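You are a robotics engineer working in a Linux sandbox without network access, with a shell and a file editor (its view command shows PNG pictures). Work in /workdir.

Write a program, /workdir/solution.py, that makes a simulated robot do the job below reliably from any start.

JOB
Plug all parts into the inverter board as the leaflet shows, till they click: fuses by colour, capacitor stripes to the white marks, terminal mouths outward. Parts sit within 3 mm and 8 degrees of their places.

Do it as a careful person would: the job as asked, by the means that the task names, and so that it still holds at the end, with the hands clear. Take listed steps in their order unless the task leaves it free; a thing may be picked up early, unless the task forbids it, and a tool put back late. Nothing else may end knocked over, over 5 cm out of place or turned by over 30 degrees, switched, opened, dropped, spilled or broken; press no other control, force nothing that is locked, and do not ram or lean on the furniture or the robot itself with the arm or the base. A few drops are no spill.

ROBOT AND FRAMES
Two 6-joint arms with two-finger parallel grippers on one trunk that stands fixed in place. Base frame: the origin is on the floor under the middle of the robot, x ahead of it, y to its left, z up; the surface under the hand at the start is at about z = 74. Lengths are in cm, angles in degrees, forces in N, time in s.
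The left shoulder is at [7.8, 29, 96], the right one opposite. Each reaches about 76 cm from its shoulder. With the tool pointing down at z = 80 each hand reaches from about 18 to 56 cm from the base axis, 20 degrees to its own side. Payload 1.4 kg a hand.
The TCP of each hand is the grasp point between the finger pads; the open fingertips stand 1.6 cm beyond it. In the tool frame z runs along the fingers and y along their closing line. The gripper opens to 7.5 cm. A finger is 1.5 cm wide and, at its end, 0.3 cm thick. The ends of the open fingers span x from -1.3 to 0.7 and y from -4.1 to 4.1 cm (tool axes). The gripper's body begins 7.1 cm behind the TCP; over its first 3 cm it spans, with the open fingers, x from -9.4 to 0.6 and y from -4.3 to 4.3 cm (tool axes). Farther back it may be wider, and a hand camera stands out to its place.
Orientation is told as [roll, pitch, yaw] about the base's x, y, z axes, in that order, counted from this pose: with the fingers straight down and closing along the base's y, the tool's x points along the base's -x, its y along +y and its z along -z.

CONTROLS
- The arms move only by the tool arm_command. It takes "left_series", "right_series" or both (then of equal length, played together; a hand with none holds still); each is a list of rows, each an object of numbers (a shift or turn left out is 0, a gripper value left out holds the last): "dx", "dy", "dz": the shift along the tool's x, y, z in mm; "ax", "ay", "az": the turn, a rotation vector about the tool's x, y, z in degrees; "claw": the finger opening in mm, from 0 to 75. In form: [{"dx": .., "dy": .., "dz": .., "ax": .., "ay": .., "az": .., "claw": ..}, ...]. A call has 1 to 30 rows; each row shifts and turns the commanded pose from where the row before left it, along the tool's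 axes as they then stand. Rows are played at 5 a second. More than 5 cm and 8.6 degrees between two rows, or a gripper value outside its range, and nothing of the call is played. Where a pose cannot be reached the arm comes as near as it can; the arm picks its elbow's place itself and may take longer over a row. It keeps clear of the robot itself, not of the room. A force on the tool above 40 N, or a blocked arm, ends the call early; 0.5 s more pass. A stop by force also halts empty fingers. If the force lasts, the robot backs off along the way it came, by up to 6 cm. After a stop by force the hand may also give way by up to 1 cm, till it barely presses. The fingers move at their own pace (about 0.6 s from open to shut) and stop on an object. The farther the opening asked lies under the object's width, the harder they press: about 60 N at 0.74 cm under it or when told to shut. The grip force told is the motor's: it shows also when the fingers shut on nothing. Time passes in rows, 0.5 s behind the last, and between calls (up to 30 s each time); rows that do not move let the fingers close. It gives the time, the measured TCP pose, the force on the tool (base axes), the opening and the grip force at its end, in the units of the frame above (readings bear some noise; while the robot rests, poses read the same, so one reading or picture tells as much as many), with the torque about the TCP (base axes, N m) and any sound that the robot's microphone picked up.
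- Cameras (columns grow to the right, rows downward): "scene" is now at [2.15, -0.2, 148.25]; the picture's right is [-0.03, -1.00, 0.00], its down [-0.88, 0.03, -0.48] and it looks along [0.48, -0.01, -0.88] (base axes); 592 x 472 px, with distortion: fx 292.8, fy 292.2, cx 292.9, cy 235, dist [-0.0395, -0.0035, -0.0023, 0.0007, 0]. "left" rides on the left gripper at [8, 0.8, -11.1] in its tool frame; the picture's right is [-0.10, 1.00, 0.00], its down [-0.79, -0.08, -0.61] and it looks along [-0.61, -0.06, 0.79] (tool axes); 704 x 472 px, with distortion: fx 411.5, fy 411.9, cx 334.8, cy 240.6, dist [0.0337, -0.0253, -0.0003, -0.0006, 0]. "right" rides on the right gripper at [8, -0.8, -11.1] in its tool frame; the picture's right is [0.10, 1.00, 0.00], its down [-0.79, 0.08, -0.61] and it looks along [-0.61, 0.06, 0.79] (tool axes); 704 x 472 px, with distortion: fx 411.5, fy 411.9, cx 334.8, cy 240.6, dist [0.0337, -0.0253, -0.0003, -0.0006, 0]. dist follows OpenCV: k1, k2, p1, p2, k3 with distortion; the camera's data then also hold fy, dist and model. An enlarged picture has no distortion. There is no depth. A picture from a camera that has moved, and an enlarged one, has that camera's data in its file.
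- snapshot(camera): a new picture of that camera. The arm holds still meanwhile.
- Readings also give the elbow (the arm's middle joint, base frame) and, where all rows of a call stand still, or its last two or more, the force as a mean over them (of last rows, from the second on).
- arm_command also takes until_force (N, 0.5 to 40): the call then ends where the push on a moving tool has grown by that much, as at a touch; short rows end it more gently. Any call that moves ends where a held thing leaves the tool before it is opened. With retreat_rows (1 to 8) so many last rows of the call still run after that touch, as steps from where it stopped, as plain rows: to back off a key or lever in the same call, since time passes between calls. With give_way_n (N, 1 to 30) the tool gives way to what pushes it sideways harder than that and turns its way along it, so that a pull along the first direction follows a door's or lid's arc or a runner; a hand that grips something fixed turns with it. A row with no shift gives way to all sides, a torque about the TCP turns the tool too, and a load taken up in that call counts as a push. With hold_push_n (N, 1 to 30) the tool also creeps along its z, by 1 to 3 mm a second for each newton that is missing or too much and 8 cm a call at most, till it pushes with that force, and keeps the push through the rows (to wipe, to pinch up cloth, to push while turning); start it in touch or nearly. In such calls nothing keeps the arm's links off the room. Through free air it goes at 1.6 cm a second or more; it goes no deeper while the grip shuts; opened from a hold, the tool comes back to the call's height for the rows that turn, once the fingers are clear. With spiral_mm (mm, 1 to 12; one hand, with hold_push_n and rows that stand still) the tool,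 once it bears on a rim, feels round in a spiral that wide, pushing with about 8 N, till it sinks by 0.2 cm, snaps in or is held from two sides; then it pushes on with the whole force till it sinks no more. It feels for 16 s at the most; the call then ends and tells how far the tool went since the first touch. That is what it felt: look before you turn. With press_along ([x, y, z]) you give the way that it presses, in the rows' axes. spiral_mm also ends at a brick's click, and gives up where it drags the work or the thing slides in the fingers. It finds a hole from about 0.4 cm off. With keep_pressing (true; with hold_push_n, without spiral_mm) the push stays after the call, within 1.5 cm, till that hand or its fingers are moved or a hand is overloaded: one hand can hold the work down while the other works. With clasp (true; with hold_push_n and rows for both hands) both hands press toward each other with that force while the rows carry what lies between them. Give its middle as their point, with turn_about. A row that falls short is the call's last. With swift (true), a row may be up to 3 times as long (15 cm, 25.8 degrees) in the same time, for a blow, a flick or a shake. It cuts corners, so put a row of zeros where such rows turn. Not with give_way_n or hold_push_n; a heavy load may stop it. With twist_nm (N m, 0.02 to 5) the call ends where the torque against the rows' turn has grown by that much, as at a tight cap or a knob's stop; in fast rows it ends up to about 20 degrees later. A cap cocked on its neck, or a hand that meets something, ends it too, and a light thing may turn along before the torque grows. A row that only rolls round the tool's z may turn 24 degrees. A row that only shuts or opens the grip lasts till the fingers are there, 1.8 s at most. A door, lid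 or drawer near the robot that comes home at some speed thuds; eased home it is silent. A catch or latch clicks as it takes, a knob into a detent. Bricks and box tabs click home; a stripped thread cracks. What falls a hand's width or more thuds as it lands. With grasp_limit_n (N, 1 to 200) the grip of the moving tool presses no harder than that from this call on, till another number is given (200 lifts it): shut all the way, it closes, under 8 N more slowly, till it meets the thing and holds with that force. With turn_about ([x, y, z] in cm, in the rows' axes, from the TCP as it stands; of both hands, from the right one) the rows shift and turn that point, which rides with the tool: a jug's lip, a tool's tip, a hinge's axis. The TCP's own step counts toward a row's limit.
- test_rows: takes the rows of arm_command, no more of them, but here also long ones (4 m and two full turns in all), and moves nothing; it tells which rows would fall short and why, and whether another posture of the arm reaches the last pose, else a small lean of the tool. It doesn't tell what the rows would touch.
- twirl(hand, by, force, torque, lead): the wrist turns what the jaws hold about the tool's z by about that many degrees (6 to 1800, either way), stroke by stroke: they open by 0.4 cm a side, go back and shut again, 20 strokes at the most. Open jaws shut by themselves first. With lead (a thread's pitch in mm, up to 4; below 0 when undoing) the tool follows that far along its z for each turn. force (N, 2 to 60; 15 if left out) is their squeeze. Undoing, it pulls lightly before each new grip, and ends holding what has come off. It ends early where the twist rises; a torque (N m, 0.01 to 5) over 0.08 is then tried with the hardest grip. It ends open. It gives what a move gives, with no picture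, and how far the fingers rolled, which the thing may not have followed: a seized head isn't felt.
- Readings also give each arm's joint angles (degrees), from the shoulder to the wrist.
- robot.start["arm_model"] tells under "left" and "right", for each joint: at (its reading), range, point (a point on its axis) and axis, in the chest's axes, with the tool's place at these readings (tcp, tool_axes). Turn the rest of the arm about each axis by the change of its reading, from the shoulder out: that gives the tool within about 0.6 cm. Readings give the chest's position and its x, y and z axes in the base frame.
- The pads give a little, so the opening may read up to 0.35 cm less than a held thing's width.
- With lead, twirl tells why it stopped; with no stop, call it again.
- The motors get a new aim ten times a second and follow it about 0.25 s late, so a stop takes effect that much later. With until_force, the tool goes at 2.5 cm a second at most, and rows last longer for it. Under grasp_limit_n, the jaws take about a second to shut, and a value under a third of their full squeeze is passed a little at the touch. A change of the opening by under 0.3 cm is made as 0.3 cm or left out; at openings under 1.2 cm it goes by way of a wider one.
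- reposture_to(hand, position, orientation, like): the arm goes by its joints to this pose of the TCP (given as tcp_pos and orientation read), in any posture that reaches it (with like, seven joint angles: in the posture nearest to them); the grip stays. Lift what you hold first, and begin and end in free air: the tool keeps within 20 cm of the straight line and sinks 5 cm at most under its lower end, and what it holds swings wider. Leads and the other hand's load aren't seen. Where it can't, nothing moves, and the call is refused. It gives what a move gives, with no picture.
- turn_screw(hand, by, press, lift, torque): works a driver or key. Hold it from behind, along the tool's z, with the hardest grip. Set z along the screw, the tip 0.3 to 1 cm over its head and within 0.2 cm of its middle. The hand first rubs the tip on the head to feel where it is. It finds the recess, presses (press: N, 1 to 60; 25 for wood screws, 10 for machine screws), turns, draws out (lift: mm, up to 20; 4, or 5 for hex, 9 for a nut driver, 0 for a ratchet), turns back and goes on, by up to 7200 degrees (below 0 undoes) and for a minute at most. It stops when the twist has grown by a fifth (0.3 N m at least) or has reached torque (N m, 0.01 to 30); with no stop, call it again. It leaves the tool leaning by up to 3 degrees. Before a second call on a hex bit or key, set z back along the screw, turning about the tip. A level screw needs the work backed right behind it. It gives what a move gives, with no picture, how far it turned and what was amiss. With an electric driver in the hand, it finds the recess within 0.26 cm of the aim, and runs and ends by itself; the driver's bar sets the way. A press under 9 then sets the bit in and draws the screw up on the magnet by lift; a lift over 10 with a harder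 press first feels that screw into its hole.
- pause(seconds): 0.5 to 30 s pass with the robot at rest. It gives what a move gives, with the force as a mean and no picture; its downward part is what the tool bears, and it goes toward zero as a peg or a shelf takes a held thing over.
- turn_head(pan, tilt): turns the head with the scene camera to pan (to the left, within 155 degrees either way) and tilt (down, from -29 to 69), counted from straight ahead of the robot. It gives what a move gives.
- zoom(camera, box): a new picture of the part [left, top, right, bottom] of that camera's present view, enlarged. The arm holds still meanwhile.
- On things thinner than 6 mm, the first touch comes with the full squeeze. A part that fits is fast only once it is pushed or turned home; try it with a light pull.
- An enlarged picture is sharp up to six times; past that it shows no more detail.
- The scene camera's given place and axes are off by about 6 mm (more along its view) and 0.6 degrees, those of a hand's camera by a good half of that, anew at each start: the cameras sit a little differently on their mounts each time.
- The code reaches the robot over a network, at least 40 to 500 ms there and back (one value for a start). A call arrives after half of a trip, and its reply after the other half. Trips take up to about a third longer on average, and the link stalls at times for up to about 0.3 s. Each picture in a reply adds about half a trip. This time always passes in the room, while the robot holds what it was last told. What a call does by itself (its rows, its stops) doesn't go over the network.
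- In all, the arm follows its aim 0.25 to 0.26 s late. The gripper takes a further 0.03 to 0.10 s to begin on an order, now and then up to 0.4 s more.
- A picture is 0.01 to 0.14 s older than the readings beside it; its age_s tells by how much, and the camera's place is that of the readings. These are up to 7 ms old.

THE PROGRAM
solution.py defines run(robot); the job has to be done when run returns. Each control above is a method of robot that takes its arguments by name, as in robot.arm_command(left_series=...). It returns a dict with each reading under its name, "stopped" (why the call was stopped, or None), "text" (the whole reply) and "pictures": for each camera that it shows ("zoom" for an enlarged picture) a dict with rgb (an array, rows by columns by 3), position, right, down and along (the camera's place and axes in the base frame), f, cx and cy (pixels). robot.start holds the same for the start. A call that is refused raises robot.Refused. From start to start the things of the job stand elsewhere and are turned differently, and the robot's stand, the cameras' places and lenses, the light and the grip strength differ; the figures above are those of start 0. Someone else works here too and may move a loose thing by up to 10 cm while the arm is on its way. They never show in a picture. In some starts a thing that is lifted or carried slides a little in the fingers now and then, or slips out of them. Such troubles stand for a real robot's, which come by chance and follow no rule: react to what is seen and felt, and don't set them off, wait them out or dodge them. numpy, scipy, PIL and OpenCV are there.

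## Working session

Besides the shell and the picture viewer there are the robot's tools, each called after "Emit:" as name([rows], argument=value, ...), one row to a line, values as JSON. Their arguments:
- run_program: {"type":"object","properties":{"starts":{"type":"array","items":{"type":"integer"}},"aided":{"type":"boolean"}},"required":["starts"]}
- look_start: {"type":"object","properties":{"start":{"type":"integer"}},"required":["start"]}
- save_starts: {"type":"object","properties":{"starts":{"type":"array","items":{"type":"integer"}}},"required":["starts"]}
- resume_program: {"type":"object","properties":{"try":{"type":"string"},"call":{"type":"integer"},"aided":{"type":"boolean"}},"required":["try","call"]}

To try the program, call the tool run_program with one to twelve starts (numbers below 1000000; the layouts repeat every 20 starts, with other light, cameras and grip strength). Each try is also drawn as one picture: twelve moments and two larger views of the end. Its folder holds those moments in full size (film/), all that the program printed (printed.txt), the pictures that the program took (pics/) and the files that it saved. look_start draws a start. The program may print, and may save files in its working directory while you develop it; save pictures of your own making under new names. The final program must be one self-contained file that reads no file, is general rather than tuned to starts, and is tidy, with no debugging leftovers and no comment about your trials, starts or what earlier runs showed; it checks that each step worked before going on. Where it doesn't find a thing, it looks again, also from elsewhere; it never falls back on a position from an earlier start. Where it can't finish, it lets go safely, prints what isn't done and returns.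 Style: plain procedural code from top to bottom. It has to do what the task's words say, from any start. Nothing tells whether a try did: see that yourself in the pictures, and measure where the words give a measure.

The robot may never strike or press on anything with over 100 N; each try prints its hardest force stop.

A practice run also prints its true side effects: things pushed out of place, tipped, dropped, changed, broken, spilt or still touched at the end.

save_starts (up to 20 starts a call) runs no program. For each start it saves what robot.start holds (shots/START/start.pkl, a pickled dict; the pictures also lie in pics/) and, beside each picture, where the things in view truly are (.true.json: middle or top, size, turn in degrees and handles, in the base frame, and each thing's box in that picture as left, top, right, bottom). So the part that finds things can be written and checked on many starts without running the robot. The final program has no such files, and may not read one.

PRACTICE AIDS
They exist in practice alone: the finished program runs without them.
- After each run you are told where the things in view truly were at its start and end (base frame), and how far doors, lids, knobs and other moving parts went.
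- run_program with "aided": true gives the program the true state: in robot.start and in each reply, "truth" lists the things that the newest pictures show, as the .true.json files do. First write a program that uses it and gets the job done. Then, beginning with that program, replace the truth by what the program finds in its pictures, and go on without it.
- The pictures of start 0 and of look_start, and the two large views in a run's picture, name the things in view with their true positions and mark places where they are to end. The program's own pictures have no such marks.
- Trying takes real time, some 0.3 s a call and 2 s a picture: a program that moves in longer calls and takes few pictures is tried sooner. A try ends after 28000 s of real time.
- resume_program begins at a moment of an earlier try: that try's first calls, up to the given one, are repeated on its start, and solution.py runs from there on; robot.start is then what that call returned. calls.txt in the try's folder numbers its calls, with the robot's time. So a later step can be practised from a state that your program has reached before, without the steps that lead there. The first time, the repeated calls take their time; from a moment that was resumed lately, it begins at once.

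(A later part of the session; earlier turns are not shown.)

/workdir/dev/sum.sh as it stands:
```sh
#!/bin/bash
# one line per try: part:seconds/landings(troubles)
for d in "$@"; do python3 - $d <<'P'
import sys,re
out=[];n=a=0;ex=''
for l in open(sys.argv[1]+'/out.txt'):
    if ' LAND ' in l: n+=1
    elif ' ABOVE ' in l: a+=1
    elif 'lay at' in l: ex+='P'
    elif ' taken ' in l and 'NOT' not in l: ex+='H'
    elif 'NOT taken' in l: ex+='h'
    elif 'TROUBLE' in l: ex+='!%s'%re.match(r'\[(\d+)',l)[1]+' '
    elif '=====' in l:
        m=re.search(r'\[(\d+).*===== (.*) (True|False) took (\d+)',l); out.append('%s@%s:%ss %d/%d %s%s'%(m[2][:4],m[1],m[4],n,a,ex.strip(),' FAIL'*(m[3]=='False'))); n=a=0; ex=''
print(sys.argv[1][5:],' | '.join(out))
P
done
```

Emit:
run_program(starts=[7,1,13,3], aided=true)

```text
start 7: the program ran to its end; ended at 1392 s after 601 calls; force stops 0; side effects: none; picture: runs/031_start7/film.png
truly, at the start (base frame, cm): smoothing capacitor middle [53.9, 29.7, 75.2], turned -98.0 degrees; smoothing capacitor middle [32.0, 6.5, 75.2], turned 97.0 degrees; smoothing capacitor middle [50.8, 15.6, 77.0], turned -90.0 degrees; heat sink middle [76.1, -26.1, 75.2], turned 137.0 degrees; drive transformer middle [35.6, -4.7, 75.5], turned 130.0 degrees; ring choke middle [54.9, 36.8, 74.8], turned 54.0 degrees; changeover relay middle [62.5, 4.1, 75.0], turned -37.0 degrees; changeover relay middle [39.3, -30.6, 76.6], turned -100.0 degrees; blade fuse middle [28.1, 24.4, 74.4], turned -166.0 degrees; blade fuse middle [30.0, 16.9, 74.4], turned -9.0 degrees; blade fuse middle [36.4, 15.6, 75.9], turned -90.0 degrees; driver module middle [57.6, -14.3, 74.9], turned 81.0 degrees; terminal plug middle [46.4, -31.9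, 75.9], turned -100.0 degrees; terminal plug middle [32.2, -29.3, 75.9], turned -100.0 degrees; parts holder middle [47.2, 19.0, 74.7], turned -90.0 degrees; parts holder middle [43.5, -27.9, 74.7], turned -100.0 degrees
truly, at the end (base frame, cm): smoothing capacitor middle [52.7, 5.5, 77.9], turned -90.0 degrees; smoothing capacitor middle [52.7, 0.7, 77.9], turned -90.0 degrees; smoothing capacitor middle [52.7, -4.2, 77.9], turned -90.0 degrees; heat sink middle [52.9, -11.0, 77.5], turned -90.0 degrees; drive transformer middle [47.3, 5.0, 77.4], turned -90.0 degrees; ring choke middle [47.3, -0.9, 77.6], turned -90.0 degrees; changeover relay middle [47.5, -11.5, 78.5], turned -90.0 degrees; changeover relay middle [47.6, -6.5, 78.5], turned -90.0 degrees; blade fuse middle [42.7, 5.7, 78.1], turned -90.0 degrees; blade fuse middle [42.7, 1.3, 78.1], turned -90.0 degrees; blade fuse middle [42.7, -3.1, 78.1], turned -90.0 degrees; driver module middle [42.5, -9.5, 78.1], turned -90.0 degrees; terminal plug middle [42.7, -16.3, 77.7], turned -90.0 degrees; terminal plug middle [47.7, -16.3, 77.7], turned -90.0 degrees; multimeter middle [33.5, 51.5, 75.1], turned -90.0 degrees; tray middle [39.5, 39.0, 75.1], turned -90.0 degrees
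Trying again: the capacitor is not where it was
Trying again: the grip on the heat sink missed
All parts are plugged in.

start 1: the program ran to its end; ended at 1205 s after 551 calls; force stops 0; side effects: none; picture: runs/031_start1/film.png
truly, at the start (base frame, cm): smoothing capacitor middle [65.2, 32.8, 75.2], turned 64.0 degrees; smoothing capacitor middle [34.7, 24.3, 77.0], turned -92.0 degrees; smoothing capacitor middle [41.9, 24.1, 77.0], turned -92.0 degrees; heat sink middle [56.2, -5.1, 75.2], turned 2.0 degrees; drive transformer middle [61.8, -21.5, 75.5], turned 130.0 degrees; ring choke middle [57.1, 10.2, 74.8], turned 21.0 degrees; changeover relay middle [25.5, -4.2, 75.0], turned 6.0 degrees; changeover relay middle [28.8, 7.7, 75.0], turned 64.0 degrees; blade fuse middle [34.8, 37.4, 74.4], turned 166.0 degrees; blade fuse middle [48.5, 44.7, 74.4], turned -22.0 degrees; blade fuse middle [27.5, 24.5, 75.9], turned -92.0 degrees; driver module middle [27.4, 16.4, 74.6], turned 36.0 degrees; terminal plug middle [44.4, -20.9, 75.9], turned -90.0 degrees; terminal plug middle [30.0, -20.8, 75.9], turned -90.0 degrees; parts holder middle [38.4, 27.6, 74.7], turned -92.0 degrees; parts holder middle [40.9, -17.5, 74.7], turned -90.0 degrees
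truly, at the end (base frame, cm): smoothing capacitor middle [47.7, 15.5, 77.9], turned -90.0 degrees; smoothing capacitor middle [47.7, 10.6, 77.9], turned -90.0 degrees; smoothing capacitor middle [47.7, 5.8, 77.9], turned -90.0 degrees; heat sink middle [47.9, -1.0, 77.5], turned -90.0 degrees; drive transformer middle [42.3, 15.0, 77.4], turned -90.0 degrees; ring choke middle [42.3, 9.1, 77.6], turned -90.0 degrees; changeover relay middle [42.5, -1.5, 78.5], turned -90.0 degrees; changeover relay middle [42.5, 3.5, 78.5], turned -90.0 degrees; blade fuse middle [37.7, 15.7, 78.1], turned -90.0 degrees; blade fuse middle [37.7, 11.3, 78.0], turned -90.0 degrees; blade fuse middle [37.7, 6.9, 78.1], turned -90.0 degrees; driver module middle [37.5, 0.5, 78.2], turned -90.0 degrees; terminal plug middle [42.7, -6.3, 77.7], turned -90.0 degrees; terminal plug middle [37.7, -6.3, 77.7], turned -90.0 degrees; multimeter middle [28.5, 61.5, 75.1], turned -90.0 degrees; tray middle [34.5, 49.0, 75.1], turned -90.0 degrees
Trying again: the relay is not where it was
All parts are plugged in.

start 13: the program ran to its end; ended at 1151 s after 578 calls; force stops 0; side effects: none; picture: runs/031_start13/film.png
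truly, at the start (base frame, cm): smoothing capacitor middle [51.8, 38.9, 75.2], turned -61.0 degrees; smoothing capacitor middle [34.4, 21.2, 77.0], turned -88.0 degrees; smoothing capacitor middle [41.6, 21.5, 77.0], turned -88.0 degrees; heat sink middle [67.1, -21.0, 75.2], turned -173.0 degrees; drive transformer middle [53.0, -14.1, 75.5], turned -77.0 degrees; ring choke middle [19.4, 2.6, 74.8], turned 60.0 degrees; changeover relay middle [54.2, -0.4, 75.0], turned -169.0 degrees; changeover relay middle [26.1, 4.0, 75.0], turned -41.0 degrees; blade fuse middle [27.0, 27.8, 75.9], turned -88.0 degrees; blade fuse middle [41.4, 28.3, 75.9], turned -88.0 degrees; blade fuse middle [18.8, 8.4, 74.4], turned 156.0 degrees; driver module middle [54.5, -30.0, 74.6], turned 162.0 degrees; terminal plug middle [44.1, -17.7, 74.8], turned 60.0 degrees; terminal plug middle [28.0, -8.8, 75.2], turned 180.0 degrees; parts holder middle [37.9, 24.8, 74.7], turned -88.0 degrees; parts holder middle [35.9, -25.5, 74.7], turned -90.0 degrees
truly, at the end (base frame, cm): smoothing capacitor middle [42.7, 10.5, 77.9], turned -90.0 degrees; smoothing capacitor middle [42.7, 0.9, 77.9], turned -90.0 degrees; smoothing capacitor middle [42.7, 5.7, 77.9], turned -90.0 degrees; heat sink middle [42.9, -6.0, 77.5], turned -89.0 degrees; drive transformer middle [37.3, 10.0, 77.4], turned -89.0 degrees; ring choke middle [37.3, 4.2, 77.6], turned -90.0 degrees; changeover relay middle [37.5, -6.5, 78.5], turned -90.0 degrees; changeover relay middle [37.5, -1.5, 78.5], turned -90.0 degrees; blade fuse middle [32.7, 10.7, 78.0], turned -90.0 degrees; blade fuse middle [32.7, 6.3, 78.0], turned -90.0 degrees; blade fuse middle [32.7, 1.9, 78.1], turned -90.0 degrees; driver module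 middle [32.5, -4.6, 78.2], turned -90.0 degrees; terminal plug middle [32.7, -11.3, 77.7], turned -90.0 degrees; terminal plug middle [37.7, -11.3, 77.6], turned -90.0 degrees; multimeter middle [23.5, 56.5, 75.1], turned -90.0 degrees; tray middle [29.5, 44.0, 75.1], turned -90.0 degrees
Trying again: the left arm was stopped: stopped in row 4 (left hand): the held thing left the tool; the commanded pose is now the measured one
All parts are plugged in.

start 3: the program ran to its end; ended at 1118 s after 499 calls; force stops 0; side effects: none; picture: runs/031_start3/film.png
truly, at the start (base frame, cm): smoothing capacitor middle [51.3, 28.6, 77.0], turned -90.0 degrees; smoothing capacitor middle [30.9, 15.3, 75.2], turned 156.0 degrees; smoothing capacitor middle [44.1, 21.8, 77.0], turned -90.0 degrees; heat sink middle [55.5, -10.1, 75.2], turned 71.0 degrees; drive transformer middle [73.2, -25.2, 75.5], turned -169.0 degrees; ring choke middle [28.5, 1.6, 74.8], turned 37.0 degrees; changeover relay middle [57.8, -19.4, 75.0], turned -110.0 degrees; changeover relay middle [30.1, -11.3, 75.0], turned -144.0 degrees; blade fuse middle [29.7, 28.6, 75.9], turned -90.0 degrees; blade fuse middle [36.6, 35.5, 74.4], turned 57.0 degrees; blade fuse middle [25.6, 14.1, 74.4], turned -137.0 degrees; driver module middle [34.5, -20.7, 76.4], turned -85.0 degrees; terminal plug middle [42.3, -26.9, 75.9], turned -85.0 degrees; terminal plug middle [28.0, -28.2, 75.9], turned -85.0 degrees; parts holder middle [40.5, 25.2, 74.7], turned -90.0 degrees; parts holder middle [38.4, -23.8, 74.7], turned -85.0 degrees
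truly, at the end (base frame, cm): smoothing capacitor middle [47.7, 0.9, 77.9], turned -90.0 degrees; smoothing capacitor middle [47.7, 10.5, 77.9], turned -90.0 degrees; smoothing capacitor middle [47.7, 5.7, 77.9], turned -90.0 degrees; heat sink middle [47.9, -6.0, 77.5], turned -90.0 degrees; drive transformer middle [42.3, 10.0, 77.4], turned -90.0 degrees; ring choke middle [42.3, 4.0, 77.6], turned -90.0 degrees; changeover relay middle [42.5, -6.5, 78.5], turned -90.0 degrees; changeover relay middle [42.5, -1.5, 78.5], turned -90.0 degrees; blade fuse middle [37.7, 10.7, 78.0], turned -90.0 degrees; blade fuse middle [37.7, 6.3, 78.0], turned -90.0 degrees; blade fuse middle [37.7, 1.9, 78.1], turned -90.0 degrees; driver module middle [37.5, -4.5, 78.2], turned -90.0 degrees; terminal plug middle [37.7, -11.3, 77.7], turned -90.0 degrees; terminal plug middle [42.7, -11.3, 77.7], turned -90.0 degrees; multimeter middle [28.5, 56.5, 75.1], turned -90.0 degrees; tray middle [34.5, 44.0, 75.1], turned -90.0 degrees
Trying again: the green fuse is not where it was
All parts are plugged in.
```

```bash
cd /workdir && dev/sum.sh runs/031_*; grep -h "inspect\|pop\|thud" runs/031_*/out.txt | head -20
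```

```text
031_start1 chok@113:138s 2/3 H | tran@163:101s 2/2 H | capa@184:34s 1/1  | capa@204:36s 1/1  | capa@250:116s 1/1 PH | heat@288:103s 1/1 H | driv@318:66s 1/1 H | rela@366:96s 1/1 !323 H | rela@399:76s 1/1 H | oran@420:40s 1/1  | gree@450:66s 1/1 H | yell@509:119s 3/3 H | term@531:37s 1/1  | term@549:32s 1/1 
031_start13 chok@104:120s 1/1 PH | tran@138:62s 1/1 H | capa@160:34s 1/1  | capa@179:30s 1/1  | capa@238:107s 3/4 H | heat@274:68s 1/1 H | driv@321:97s 2/2 H | rela@357:65s 1/1 H | rela@390:62s 1/1 H | oran@445:102s 1/1 P!403 H | gree@464:32s 1/1  | yell@483:31s 1/1  | term@532:110s 1/1 PH | term@576:89s 1/1 PH
031_start3 chok@102:129s 1/1 H | tran@154:118s 1/2 PH | capa@174:37s 1/1  | capa@191:33s 1/1  | capa@226:84s 1/1 H | heat@259:76s 1/1 H | driv@278:42s 1/1  | rela@312:70s 1/1 H | rela@344:71s 1/1 H | oran@380:73s 1/1 H | gree@435:127s 2/2 !383 H | yell@455:44s 1/1  | term@477:40s 1/1  | term@497:36s 1/1 
031_start7 chok@93:115s 1/1 H | tran@123:66s 1/1 H | capa@142:38s 1/1  | capa@174:76s 1/1 H | capa@246:173s 1/1 !176 HPH | heat@318:184s 1/1 !256 PH | driv@387:137s 3/3 H | rela@407:39s 1/1  | rela@450:114s 1/1 PH | oran@475:47s 1/1  | gree@523:104s 2/2 H | yell@553:70s 1/1 H | term@579:46s 1/1  | term@599:37s 1/1 
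[140 283s]   inspect transformer 0.49 0.50
[242 467s]   inspect transformer 0.48 0.49
[324 643s]   inspect transformer 0.48 0.49
[392 776s]   inspect transformer 0.49 0.52
[485 945s]   inspect transformer 0.48 0.49
[578 1151s]   inspect transformer 0.48 0.48
[156 359s]   inspect transformer 0.53 0.53
[228 517s]   inspect transformer 0.53 0.54
[280 640s]   inspect transformer 0.53 0.54
[346 788s]   inspect transformer 0.52 0.53
[457 1036s]   inspect transformer 0.53 0.54
[499 1117s]   inspect transformer 0.53 0.56
```

View /workdir/runs/031_start7/film.png

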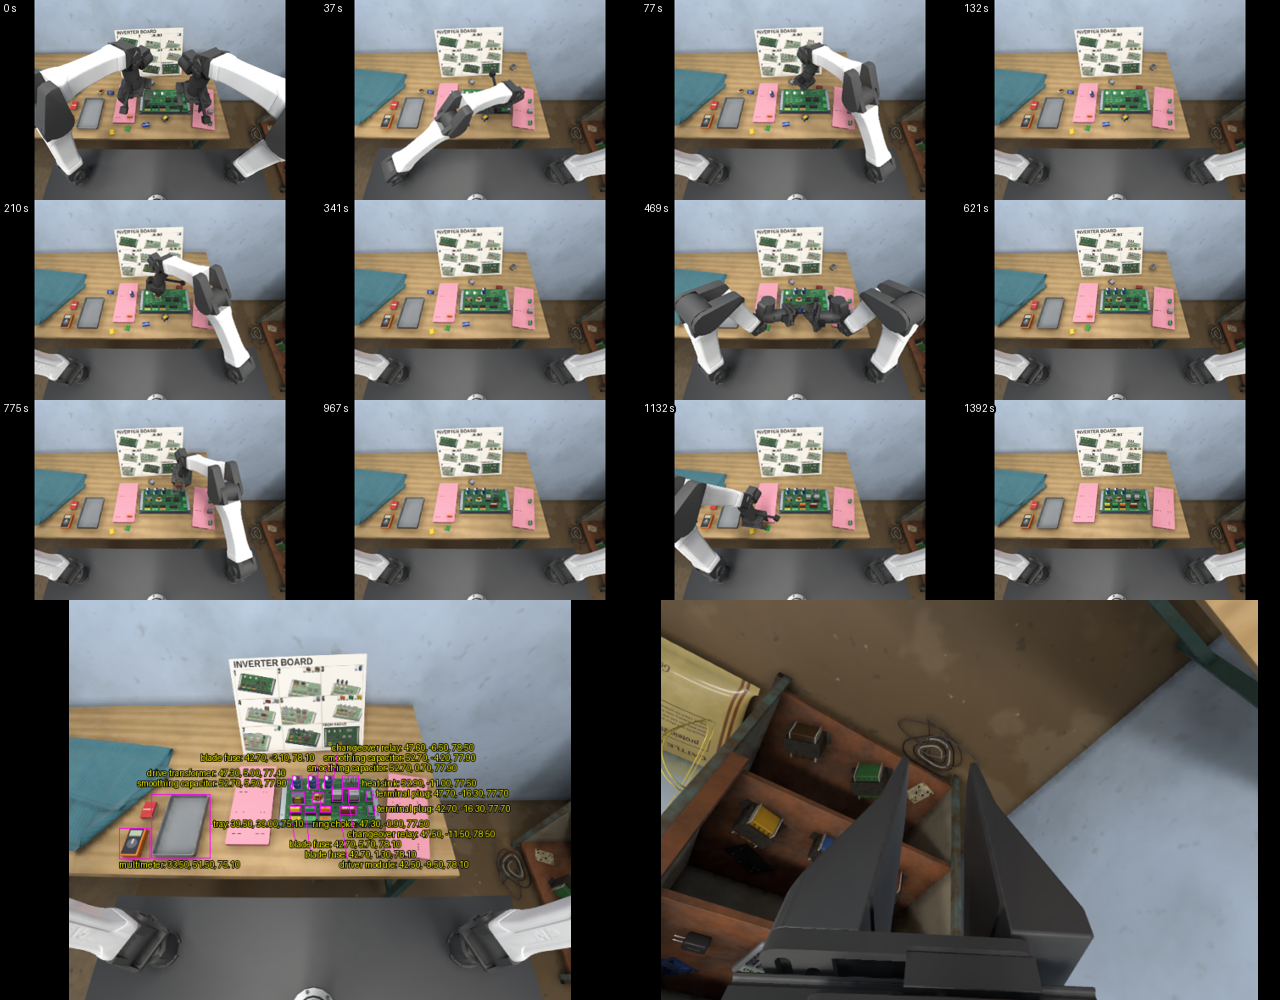

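Emit:
run_program(starts=[11,12,15,16,17,18,19], aided=true)

```text
start 11: the program ran to its end; ended at 1629 s after 722 calls; force stops 0; side effects: none; picture: runs/032_start11/film.png
truly, at the start (base frame, cm): smoothing capacitor middle [51.8, 27.3, 75.2], turned -21.0 degrees; smoothing capacitor middle [36.9, 11.8, 77.0], turned -90.0 degrees; smoothing capacitor middle [44.1, 11.8, 77.0], turned -90.0 degrees; heat sink middle [49.2, -39.1, 76.7], turned -99.0 degrees; drive transformer middle [68.2, -25.3, 75.5], turned -100.0 degrees; ring choke middle [31.5, -6.5, 74.8], turned -178.0 degrees; changeover relay middle [56.0, -19.5, 75.0], turned -110.0 degrees; changeover relay middle [56.9, -5.3, 75.0], turned 6.0 degrees; blade fuse middle [29.7, 18.6, 75.9], turned -90.0 degrees; blade fuse middle [44.1, 18.6, 75.9], turned -90.0 degrees; blade fuse middle [29.8, 5.5, 74.4], turned 4.0 degrees; driver module middle [25.5, -16.3, 74.6], turned -172.0 degrees; terminal plug middle [42.1, -37.9, 75.9], turned -99.0 degrees; terminal plug middle [26.4, -9.2, 74.8], turned 9.0 degrees; parts holder middle [39.1, -34.0, 74.7], turned -99.0 degrees; parts holder middle [40.5, 15.2, 74.7], turned -90.0 degrees
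truly, at the end (base frame, cm): smoothing capacitor middle [47.7, 0.5, 77.9], turned -90.0 degrees; smoothing capacitor middle [47.7, -9.1, 77.9], turned -90.0 degrees; smoothing capacitor middle [47.7, -4.3, 77.9], turned -90.0 degrees; heat sink middle [47.9, -16.0, 77.5], turned -90.0 degrees; drive transformer middle [42.3, 0.0, 77.4], turned -90.0 degrees; ring choke middle [42.3, -5.9, 77.6], turned 90.0 degrees; changeover relay middle [42.5, -11.5, 78.5], turned -90.0 degrees; changeover relay middle [42.5, -16.5, 78.5], turned -90.0 degrees; blade fuse middle [37.7, 0.7, 78.1], turned -90.0 degrees; blade fuse middle [37.7, -3.7, 78.1], turned -90.0 degrees; blade fuse middle [37.7, -8.1, 78.1], turned -90.0 degrees; driver module middle [37.5, -14.5, 78.2], turned -90.0 degrees; terminal plug middle [42.7, -21.3, 77.7], turned -90.0 degrees; terminal plug middle [37.7, -21.3, 77.6], turned -90.0 degrees; multimeter middle [28.5, 46.5, 75.1], turned -90.0 degrees; fuse tin middle [39.0, 45.5, 75.0], turned -90.0 degrees
Trying again: the choke does not find its holes
All parts are plugged in.

start 12: the program ran to its end; ended at 1010 s after 488 calls; force stops 0; side effects: none; picture: runs/032_start12/film.png
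truly, at the start (base frame, cm): smoothing capacitor middle [64.8, 28.1, 75.2], turned 47.0 degrees; smoothing capacitor middle [39.7, 15.2, 77.0], turned -88.0 degrees; smoothing capacitor middle [46.9, 15.4, 77.0], turned -88.0 degrees; heat sink middle [25.3, -18.1, 75.2], turned 32.0 degrees; drive transformer middle [58.8, -3.1, 75.5], turned -125.0 degrees; ring choke middle [51.5, 30.1, 74.8], turned -78.0 degrees; changeover relay middle [54.9, -10.3, 75.0], turned 159.0 degrees; changeover relay middle [25.7, -4.1, 75.0], turned 174.0 degrees; blade fuse middle [32.4, 21.8, 75.9], turned -88.0 degrees; blade fuse middle [46.8, 22.2, 75.9], turned -88.0 degrees; blade fuse middle [32.5, 15.0, 75.9], turned -88.0 degrees; driver module middle [30.7, 4.2, 74.6], turned 26.0 degrees; terminal plug middle [42.6, -33.6, 75.9], turned -89.0 degrees; terminal plug middle [28.2, -33.9, 75.9], turned -89.0 degrees; multimeter middle [28.5, 51.5, 75.1], turned -90.0 degrees; tray middle [34.5, 39.0, 75.1], turned -90.0 degrees
truly, at the end (base frame, cm): smoothing capacitor middle [47.7, 5.5, 77.9], turned -90.0 degrees; smoothing capacitor middle [47.7, 0.7, 77.9], turned -90.0 degrees; smoothing capacitor middle [47.7, -4.1, 77.9], turned -90.0 degrees; heat sink middle [47.9, -11.0, 77.5], turned -90.0 degrees; drive transformer middle [42.3, 5.0, 77.4], turned -90.0 degrees; ring choke middle [42.3, -0.9, 77.6], turned -90.0 degrees; changeover relay middle [42.5, -11.5, 78.5], turned -90.0 degrees; changeover relay middle [42.5, -6.5, 78.5], turned -90.0 degrees; blade fuse middle [37.7, 5.7, 78.0], turned -90.0 degrees; blade fuse middle [37.7, 1.3, 78.1], turned -90.0 degrees; blade fuse middle [37.7, -3.1, 78.1], turned -90.0 degrees; driver module middle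 [37.5, -9.5, 78.2], turned -90.0 degrees; terminal plug middle [37.7, -16.3, 77.7], turned -90.0 degrees; terminal plug middle [42.7, -16.3, 77.7], turned -90.0 degrees; multimeter middle [28.5, 51.5, 75.1], turned -90.0 degrees; fuse tin middle [39.0, 50.5, 75.0], turned -90.0 degrees
All parts are plugged in.

start 15: the program ran to its end; ended at 646 s after 386 calls; force stops 0; side effects: inv can2 is still touched; picture: runs/032_start15/film.png
truly, at the start (base frame, cm): smoothing capacitor middle [62.4, 29.4, 75.2], turned 23.0 degrees; smoothing capacitor middle [36.9, 21.8, 77.0], turned -90.0 degrees; smoothing capacitor middle [44.1, 21.8, 77.0], turned -90.0 degrees; heat sink middle [25.4, 3.0, 75.2], turned 76.0 degrees; drive transformer middle [56.2, -8.3, 75.5], turned 31.0 degrees; ring choke middle [54.1, 40.1, 74.8], turned 85.0 degrees; changeover relay middle [29.1, -9.3, 75.0], turned -175.0 degrees; changeover relay middle [36.9, -28.3, 76.6], turned -90.0 degrees; blade fuse middle [29.7, 28.6, 75.9], turned -90.0 degrees; blade fuse middle [45.5, 35.7, 74.4], turned -24.0 degrees; blade fuse middle [31.4, 7.2, 74.4], turned 35.0 degrees; driver module middle [36.8, -21.5, 76.4], turned -90.0 degrees; terminal plug middle [44.1, -28.3, 75.9], turned -90.0 degrees; terminal plug middle [29.7, -28.4, 75.9], turned -90.0 degrees; multimeter middle [28.5, 56.5, 75.1], turned -90.0 degrees; tray middle [34.5, 44.0, 75.1], turned -90.0 degrees
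truly, at the end (base frame, cm): smoothing capacitor middle [62.4, 29.4, 75.2], turned 23.0 degrees; smoothing capacitor middle [47.7, 0.9, 77.9], turned -90.0 degrees; smoothing capacitor middle [48.3, 5.3, 83.7], turned -90.0 degrees; heat sink middle [25.4, 3.0, 75.2], turned 76.0 degrees; drive transformer middle [42.3, 10.0, 77.4], turned -90.0 degrees; ring choke middle [42.3, 4.2, 77.7], turned -90.0 degrees; changeover relay middle [29.1, -9.3, 75.0], turned -175.0 degrees; changeover relay middle [36.9, -28.3, 76.6], turned -90.0 degrees; blade fuse middle [29.7, 28.6, 75.9], turned -90.0 degrees; blade fuse middle [31.4, 7.2, 74.4], turned 35.0 degrees; driver module middle [36.8, -21.5, 76.4], turned -90.0 degrees; terminal plug middle [44.1, -28.3, 75.9], turned -90.0 degrees; terminal plug middle [29.7, -28.4, 75.9], turned -90.0 degrees; parts holder middle [40.4, -24.9, 74.7], turned -90.0 degrees; parts holder middle [40.5, 25.2, 74.7], turned -90.0 degrees; inverter leaflet middle [74.2, 1.5, 87.3], turned -99.0 degrees
Trying again: the capacitor does not find its holes
Trying again: the left arm did not arrive
Trying again: the left arm did not arrive
Trying again: the left arm did not arrive
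Trying again: the left arm did not arrive
Trying again: the left arm did not arrive
Trying again: the left arm did not arrive
Trying again: the left arm did not arrive
Trying again: the left arm did not arrive
Trying again: the left arm did not arrive
Trying again: the left arm did not arrive
Trying again: the left arm did not arrive
Trying again: the left arm did not arrive
Trying again: the left arm did not arrive
Trying again: the left arm did not arrive
Not plugged in: capacitor, capacitor, heat sink, driver, relay, relay, orange fuse, green fuse, yellow fuse, terminal, terminal

start 16: the program ran to its end; ended at 1298 s after 515 calls; force stops 2, the hardest at 40 N; side effects: none; picture: runs/032_start16/film.png
truly, at the start (base frame, cm): smoothing capacitor middle [59.8, 32.7, 75.2], turned -24.0 degrees; smoothing capacitor middle [30.9, 24.1, 77.0], turned -81.0 degrees; smoothing capacitor middle [38.0, 25.2, 77.0], turned -81.0 degrees; heat sink middle [45.2, -23.0, 76.7], turned -90.0 degrees; drive transformer middle [56.7, -23.8, 75.5], turned 53.0 degrees; ring choke middle [53.2, 17.6, 74.8], turned 169.0 degrees; changeover relay middle [52.3, 11.4, 75.0], turned 65.0 degrees; changeover relay middle [51.5, -2.2, 75.0], turned 136.0 degrees; blade fuse middle [22.8, 39.9, 74.4], turned -75.0 degrees; blade fuse middle [23.8, 23.1, 75.9], turned -81.0 degrees; driver module middle [24.7, 10.9, 74.6], turned -35.0 degrees; terminal plug middle [38.0, -23.1, 75.9], turned -90.0 degrees; terminal plug middle [23.6, -23.1, 75.9], turned -90.0 degrees; parts holder middle [34.0, 28.0, 74.7], turned -81.0 degrees; parts holder middle [34.4, -19.7, 74.7], turned -90.0 degrees; tray middle [29.5, 49.0, 75.1], turned -90.0 degrees
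truly, at the end (base frame, cm): smoothing capacitor middle [42.7, 15.5, 77.9], turned -90.0 degrees; smoothing capacitor middle [42.7, 5.9, 77.8], turned -90.0 degrees; smoothing capacitor middle [42.7, 10.7, 77.9], turned -90.0 degrees; heat sink middle [42.9, -1.0, 77.5], turned -90.0 degrees; drive transformer middle [37.3, 15.0, 77.4], turned -90.0 degrees; ring choke middle [37.3, 9.1, 77.7], turned -90.0 degrees; changeover relay middle [37.6, 3.5, 78.5], turned -90.0 degrees; changeover relay middle [37.5, -1.5, 78.5], turned -90.0 degrees; blade fuse middle [32.7, 15.7, 78.1], turned -90.0 degrees; blade fuse middle [32.7, 11.2, 78.1], turned -90.0 degrees; blade fuse middle [32.7, 6.9, 78.0], turned -90.0 degrees; driver module middle [32.5, 0.5, 78.1], turned -90.0 degrees; terminal plug middle [37.7, -6.3, 77.6], turned -90.0 degrees; terminal plug middle [32.7, -6.3, 77.7], turned -90.0 degrees; multimeter middle [23.5, 61.5, 75.1], turned -90.0 degrees; tray middle [29.5, 49.0, 75.1], turned -90.0 degrees
All parts are plugged in.

start 17: the program ran to its end; ended at 1326 s after 609 calls; force stops 0; side effects: none; picture: runs/032_start17/film.png
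truly, at the start (base frame, cm): smoothing capacitor middle [52.8, 23.4, 77.0], turned -91.0 degrees; smoothing capacitor middle [38.3, 16.7, 77.0], turned -91.0 degrees; smoothing capacitor middle [45.5, 16.7, 77.0], turned -91.0 degrees; heat sink middle [61.3, -29.7, 75.2], turned -152.0 degrees; drive transformer middle [43.2, -26.9, 76.5], turned -86.0 degrees; ring choke middle [27.2, -0.6, 74.8], turned -46.0 degrees; changeover relay middle [56.7, -5.3, 75.0], turned 147.0 degrees; changeover relay middle [56.1, -15.5, 75.0], turned 134.0 degrees; blade fuse middle [31.2, 23.6, 75.9], turned -91.0 degrees; blade fuse middle [48.8, 32.1, 74.4], turned -160.0 degrees; blade fuse middle [31.1, 16.8, 75.9], turned -91.0 degrees; driver module middle [31.4, -18.1, 74.6], turned 107.0 degrees; terminal plug middle [43.7, -33.6, 75.9], turned -86.0 degrees; terminal plug middle [26.7, -10.4, 74.8], turned 145.0 degrees; parts holder middle [41.9, 20.1, 74.7], turned -91.0 degrees; parts holder middle [39.9, -30.5, 74.7], turned -86.0 degrees
truly, at the end (base frame, cm): smoothing capacitor middle [47.7, 5.5, 77.9], turned -90.0 degrees; smoothing capacitor middle [47.7, 0.6, 77.9], turned -90.0 degrees; smoothing capacitor middle [47.7, -4.1, 77.9], turned -90.0 degrees; heat sink middle [47.9, -11.0, 77.5], turned -90.0 degrees; drive transformer middle [42.3, 5.0, 77.4], turned -90.0 degrees; ring choke middle [42.3, -1.0, 77.6], turned -90.0 degrees; changeover relay middle [42.5, -11.5, 78.5], turned -90.0 degrees; changeover relay middle [42.5, -6.5, 78.5], turned -90.0 degrees; blade fuse middle [37.7, 5.7, 78.0], turned -90.0 degrees; blade fuse middle [37.7, 1.3, 78.1], turned -90.0 degrees; blade fuse middle [37.7, -3.1, 78.0], turned -90.0 degrees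; driver module middle [37.5, -9.5, 78.2], turned -90.0 degrees; terminal plug middle [42.7, -16.3, 77.7], turned -90.0 degrees; terminal plug middle [37.7, -16.3, 77.7], turned -90.0 degrees; multimeter middle [28.5, 51.5, 75.1], turned -90.0 degrees; fuse tin middle [39.0, 50.5, 75.0], turned -90.0 degrees
Trying again: the grip on the capacitor missed
All parts are plugged in.

start 18: the program ran to its end; ended at 1185 s after 560 calls; force stops 0; side effects: none; picture: runs/032_start18/film.png
truly, at the start (base frame, cm): smoothing capacitor middle [58.2, 32.3, 75.2], turned -23.0 degrees; smoothing capacitor middle [33.0, 21.0, 77.0], turned -93.0 degrees; smoothing capacitor middle [40.2, 20.6, 77.0], turned -93.0 degrees; heat sink middle [24.2, -13.2, 75.2], turned -177.0 degrees; drive transformer middle [22.4, 3.7, 75.5], turned 49.0 degrees; ring choke middle [23.2, 12.8, 74.8], turned -61.0 degrees; changeover relay middle [48.6, -14.4, 75.0], turned -107.0 degrees; changeover relay middle [62.1, -25.7, 75.0], turned 132.0 degrees; blade fuse middle [26.7, 34.4, 74.4], turned 19.0 degrees; blade fuse middle [44.0, 35.0, 74.4], turned 136.0 degrees; blade fuse middle [25.9, 21.4, 75.9], turned -93.0 degrees; driver module middle [54.8, -25.2, 74.6], turned 130.0 degrees; terminal plug middle [37.1, -29.2, 75.9], turned -93.0 degrees; terminal plug middle [22.0, -6.1, 74.8], turned 0.0 degrees; parts holder middle [33.7, -25.6, 74.7], turned -93.0 degrees; parts holder middle [36.8, 24.2, 74.7], turned -93.0 degrees
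truly, at the end (base frame, cm): smoothing capacitor middle [42.7, 10.5, 77.8], turned -90.0 degrees; smoothing capacitor middle [42.7, 0.9, 77.9], turned -90.0 degrees; smoothing capacitor middle [42.7, 5.7, 77.9], turned -90.0 degrees; heat sink middle [42.9, -6.0, 77.5], turned -90.0 degrees; drive transformer middle [37.3, 10.0, 77.4], turned -90.0 degrees; ring choke middle [37.3, 4.1, 77.6], turned -90.0 degrees; changeover relay middle [37.5, -6.5, 78.5], turned -90.0 degrees; changeover relay middle [37.5, -1.5, 78.5], turned -90.0 degrees; blade fuse middle [32.7, 10.7, 78.0], turned -90.0 degrees; blade fuse middle [32.7, 6.3, 78.0], turned -90.0 degrees; blade fuse middle [32.7, 1.9, 78.0], turned -90.0 degrees; driver module middle [32.5, -4.5, 78.2], turned -90.0 degrees; terminal plug middle [37.7, -11.3, 77.7], turned -90.0 degrees; terminal plug middle [32.7, -11.3, 77.7], turned -90.0 degrees; multimeter middle [23.5, 56.5, 75.1], turned -90.0 degrees; tray middle [30.2, 43.4, 75.1], turned -89.0 degrees
Trying again: the grip on the yellow fuse missed
All parts are plugged in.

start 19: the program ran to its end; ended at 1270 s after 582 calls; force stops 0; side effects: none; picture: runs/032_start19/film.png
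truly, at the start (base frame, cm): smoothing capacitor middle [66.6, 24.2, 75.2], turned -63.0 degrees; smoothing capacitor middle [41.9, 21.8, 77.0], turned -90.0 degrees; smoothing capacitor middle [49.1, 21.8, 77.0], turned -90.0 degrees; heat sink middle [60.9, -23.1, 75.2], turned 60.0 degrees; drive transformer middle [59.0, -13.5, 75.5], turned -113.0 degrees; ring choke middle [33.0, 4.0, 74.8], turned -34.0 degrees; changeover relay middle [35.1, -11.7, 75.0], turned 7.0 degrees; changeover relay middle [61.7, -1.3, 75.0], turned 52.0 degrees; blade fuse middle [33.2, 34.0, 74.4], turned 131.0 degrees; blade fuse middle [64.8, 31.7, 74.4], turned 120.0 degrees; blade fuse middle [34.7, 21.8, 75.9], turned -90.0 degrees; driver module middle [31.8, -4.0, 74.6], turned 1.0 degrees; terminal plug middle [43.8, -26.5, 75.9], turned -89.0 degrees; terminal plug middle [29.4, -26.6, 75.9], turned -89.0 degrees; parts holder middle [40.2, -23.1, 74.7], turned -89.0 degrees; parts holder middle [45.5, 25.2, 74.7], turned -90.0 degrees
truly, at the end (base frame, cm): smoothing capacitor middle [52.7, 10.5, 77.9], turned -90.0 degrees; smoothing capacitor middle [52.7, 5.6, 77.9], turned -90.0 degrees; smoothing capacitor middle [52.7, 0.8, 77.9], turned -90.0 degrees; heat sink middle [52.9, -6.0, 77.5], turned -90.0 degrees; drive transformer middle [47.3, 10.0, 77.4], turned -89.0 degrees; ring choke middle [47.3, 4.0, 77.6], turned -90.0 degrees; changeover relay middle [47.5, -1.5, 78.5], turned -90.0 degrees; changeover relay middle [47.5, -6.6, 78.5], turned -90.0 degrees; blade fuse middle [42.7, 10.7, 78.1], turned -90.0 degrees; blade fuse middle [42.7, 6.3, 78.1], turned -90.0 degrees; blade fuse middle [42.7, 1.9, 78.1], turned -90.0 degrees; driver module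 middle [42.5, -4.6, 78.2], turned -90.0 degrees; terminal plug middle [42.7, -11.3, 77.7], turned -90.0 degrees; terminal plug middle [47.7, -11.3, 77.7], turned -90.0 degrees; multimeter middle [33.5, 56.5, 75.1], turned -90.0 degrees; tray middle [39.5, 44.0, 75.1], turned -90.0 degrees
All parts are plugged in.
```

```bash
cd /workdir && dev/sum.sh runs/032_*; grep -n "ways\|KINDS = " src/s2_models.py | head; awk '/=====/{n++} n==3' runs/032_start15/out.txt | grep -v "held\|moved" | cut -c1-260 | head -70
```

```text
032_start11 chok@255:425s 11/11 H!212 PH | tran@309:132s 1/1 PH | capa@336:53s 1/1  | capa@353:48s 1/1  | capa@382:72s 1/1 H | heat@403:44s 1/1  | driv@438:82s 1/1 H | rela@505:134s 3/5 H | rela@567:158s 2/2 PH | oran@627:126s 3/4 H | gree@648:41s 1/2  | yell@666:34s 1/1  | term@687:40s 1/1  | term@720:78s 1/1 H
032_start12 chok@101:132s 1/1 H | tran@148:105s 1/1 PH | capa@174:42s 1/2  | capa@216:69s 2/3  | capa@247:69s 1/1 H | heat@283:73s 1/1 H | driv@315:64s 1/1 H | rela@350:68s 1/1 H | rela@388:73s 1/1 H | oran@408:35s 1/1  | gree@427:34s 1/1  | yell@445:32s 1/1  | term@467:36s 1/1  | term@486:32s 1/1 
032_start15 chok@94:121s 1/1 H | tran@134:86s 1/2 H | capa@155:36s 1/1  | capa@235:142s 2/10 !222 P!225 P!228 P!231 P!234 FAIL | capa@250:34s 0/0 P!237 P!240 P!243 P!246 P!249 FAIL | heat@280:34s 0/0 P!264 P!268 P!271 P!275 P!279 FAIL
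032_start16 chok@115:190s 2/3 H | tran@149:88s 1/1 H | capa@171:44s 1/1  | capa@190:40s 1/1  | capa@236:127s 1/1 PH | heat@260:49s 1/1  | driv@292:77s 1/1 H | rela@327:83s 1/1 H | rela@360:80s 1/1 H | oran@397:78s 2/2  | gree@426:75s 1/1 H | yell@471:116s 2/2 H | term@493:41s 1/1  | term@512:41s 1/1 
032_start17 chok@100:134s 1/1 H | tran@144:81s 2/3  | capa@180:62s 2/2  | capa@201:40s 1/1  | capa@228:49s 1/1 !208 | heat@274:107s 1/1 PH | driv@322:100s 2/2 H | rela@357:71s 1/1 H | rela@407:110s 2/2 H | oran@446:71s 2/2  | gree@494:103s 2/2 H | yell@515:41s 1/1  | term@556:77s 2/2  | term@607:118s 1/1 PH
032_start18 chok@110:140s 2/2 H | tran@159:95s 2/2 H | capa@179:33s 1/1  | capa@197:33s 1/1  | capa@227:68s 1/1 H | heat@290:112s 3/3 H | driv@323:70s 1/1 H | rela@357:67s 1/1 H | rela@391:72s 1/1 H | oran@413:37s 1/1  | gree@461:98s 2/2 H | yell@505:104s 1/1 !473 H | term@526:34s 1/1  | term@558:68s 1/1 H
032_start19 chok@98:139s 1/1 H | tran@134:80s 1/1 H | capa@157:41s 1/1  | capa@176:35s 1/1  | capa@223:111s 1/1 PH | heat@259:74s 1/1 H | driv@310:101s 2/2 H | rela@343:67s 1/1 H | rela@377:80s 1/1 H | oran@398:37s 1/1  | gree@456:111s 3/3 H | yell@502:109s 1/1 PH | term@558:96s 3/3  | term@580:41s 1/1 
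108:    ways = (-0.76, 0, 0.76)
110:            + [(box(print_at(0.78), 0.53, (0.47, 1.18)) + [0, y, 0], 'dark', 1) for y in ways]
111:            + [(disc(0.24, 1.85) + [-0.2, y, 0], 'grey', 1) for y in ways] + pins([(-0.3, y) for y in ways], 0.83))
134:def kind(shape, colour, size, pin, flat=1, ways=2, faces=None):
137:    size: the body; pin: length of the pins; flat: the axis that points up when it lies; ways: 2 if a half turn about z
141:    return SimpleNamespace(model=build(shape), colour=colour, size=np.array(size), pin=pin, flat=flat, ways=ways,
145:KINDS = {
149:    'capacitor': kind(capacitor_shape(), 'blue', (2.5, 2.5, 4.0), 0.7, flat=0, ways=1,
151:    'driver': kind(driver_shape(), 'red', (4.4, 1.16, 2.8), 0.73, ways=1),
157:    'terminal': kind(terminal_shape(), 'green', (1.58, 2.38, 1.87), 0.83, flat=0, ways=1),
[155 366s] ===== capacitor True took 36 real 653
[155 366s] FETCH capacitor left cost 0.44 at [44 24 77] lean 0.76 w 2.50
[157 370s]   examine capacitor 1.00 [-.08 .06 .00 .53 .51 -.47]
[158 374s]   half way [0.13 -.26 -.34 .36 .03 .07] F=[0 0 2] open 5.01
[159 376s]   close_in [0.11 .08 .04 -.02 .10 -.12] F=[ 0 -1  2]
[160 378s]   gripped 2.31 of 2.50
[162 380s] OPTIONS capacitor left direct 0.13 handover None limit 12.07
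[165 385s]  ABOVE 0 aim [-.00 -.00] place [0.15 .13 1.54 .35 .09 .85] seat [0.02 .05 .05 .02 -.29 -.09] lean 0.51 watched False
[168 389s]    steered 3 0.04 q3 62.02
[169 391s]  LAND place [-.07 -.06 .60 -.12 1.33 .61] pin 0.70 F=[-6  3  6]
[171 393s]  PRESS 12 place [-.20 .09 .70 .05 1.14 1.05] F=[ 0  0 16] False
[173 396s] OPTIONS capacitor left direct 0.13 handover None limit 12.07
[174 398s]   side views 69 [1.59 1.63 1.74]
[176 410s]   text: left hand out of reach, approached as far as the arm can: row 1 (row 1: the arm would meet the other arm; short by 2.6 cm and 3.0 degrees)
[178 410s]  ABOVE 0 aim [-.00 -.00] place [-.17 -.20 2.27 -.25 1.29 -.36] seat [0.16 -.07 .01 -.12 -.33 -.25] lean 0.76 watched True
[184 418s]    steered 6 0.08 q3 42.70
[185 419s]   text: left hand out of reach, approached as far as the arm can: row 3 (row 3: the arm would meet the other arm; short by 2.9 cm and 3.0 degrees)
[185 419s]  LAND place [0.17 .07 9.91 .45 4.62 -2.02] pin 0.70 F=[-7  4 -3]
[187 421s]   weak board left 0.11
[187 421s]   then 0.56
[188 421s]  PRESS 12 place [0.15 .58 17 7.74 2.16 -2.18] F=[ 0  1 -3] False
[189 423s]   text: left hand out of reach, approached as far as the arm can: row 2 (row 2: joint 4 at its end (1 is at the shoulder); short by 2.7 cm and 2.0 degrees)
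[193 431s]  ABOVE 1 aim [-.06 -.10] place [0.81 .77 5.26 4.28 -1.98 -.57] seat [-.01 .00 -.02 -.19 -.19 -.01] lean 4.71 watched True
[197 437s]  ABOVE 2 aim [-.06 -.10] place [0.64 .95 5.35 4.39 -1.97 -.21] seat [0.03 .02 -.02 -.14 -.22 -.13] lean 4.87 watched True
[201 444s]  ABOVE 3 aim [-.06 -.10] place [0.50 .69 4.96 3.58 -1.79 -.03] seat [0.11 -.03 -.02 -.14 -.17 -.35] lean 4.01 watched True
[205 450s]  ABOVE 4 aim [-.06 -.10] place [0.70 .89 5.23 3.82 -2.21 -.39] seat [0.04 -.02 -.01 -.20 -.23 -.13] lean 4.44 watched True
[209 456s]  ABOVE 5 aim [-.06 -.10] place [0.55 .92 5.17 4.09 -1.94 -.29] seat [0.06 -.00 .00 -.20 -.29 -.09] lean 4.49 watched True
[213 462s]  ABOVE 6 aim [-.06 -.10] place [0.58 1.03 5.26 4.16 -1.87 -.27] seat [0.05 -.02 -.01 -.23 -.30 -.14] lean 4.54 watched True
[217 468s]  ABOVE 7 aim [-.06 -.10] place [0.52 .91 5.03 3.79 -1.75 -.09] seat [0.07 -.02 -.01 -.23 -.33 -.15] lean 4.19 watched True
[221 474s]  ABOVE 8 aim [-.06 -.10] place [0.53 .95 4.99 3.94 -1.93 -.13] seat [0.07 -.02 -.01 -.21 -.30 -.14] lean 4.38 watched True
[222 478s] TROUBLE the capacitor does not find its holes
[223 479s]   lay at [26 16 77] up [0.00 .00 1.00] lean 0.49
[224 483s]   text: right hand out of reach, approached as far as the arm can: row 5 (row 5: the arm would meet the other arm; short by 0.9 cm and 1.0 degrees)
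[225 486s]   text: left hand out of reach, approached as far as the arm can: row 1 (row 1: the arm would meet the other arm; short by 3.9 cm and 1.0 degrees)
[225 486s] TROUBLE the left arm did not arrive
[226 488s]   lay at [26 16 77] up [0.00 .00 1.00] lean 0.49
[227 490s]   text: right hand out of reach, approached as far as the arm can: row 1 (row 1: the arm would meet the other arm; short by 3.9 cm and 1.0 degrees)
[228 492s]   text: left hand out of reach, approached as far as the arm can: row 1 (row 1: the arm would meet the other arm; short by 3.7 cm and 1.0 degrees)
[228 492s] TROUBLE the left arm did not arrive
[229 494s]   lay at [26 16 77] up [0.00 .00 1.00] lean 0.49
[230 496s]   text: right hand out of reach, approached as far as the arm can: row 1 (row 1: the arm would meet the other arm; short by 3.8 cm and 1.0 degrees)
[231 500s]   text: left hand out of reach, approached as far as the arm can: row 1 (row 1: the arm would meet the other arm; short by 3.9 cm and 1.0 degrees)
[231 500s] TROUBLE the left arm did not arrive
[232 501s]   lay at [26 16 77] up [0.00 .00 1.00] lean 0.49
[233 504s]   text: right hand out of reach, approached as far as the arm can: row 1 (row 1: the arm would meet the other arm; short by 3.8 cm and 1.0 degrees)
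[234 507s]   text: left hand out of reach, approached as far as the arm can: row 1 (row 1: the arm would meet the other arm; short by 4.1 cm and 1.0 degrees)
[234 507s] TROUBLE the left arm did not arrive
```

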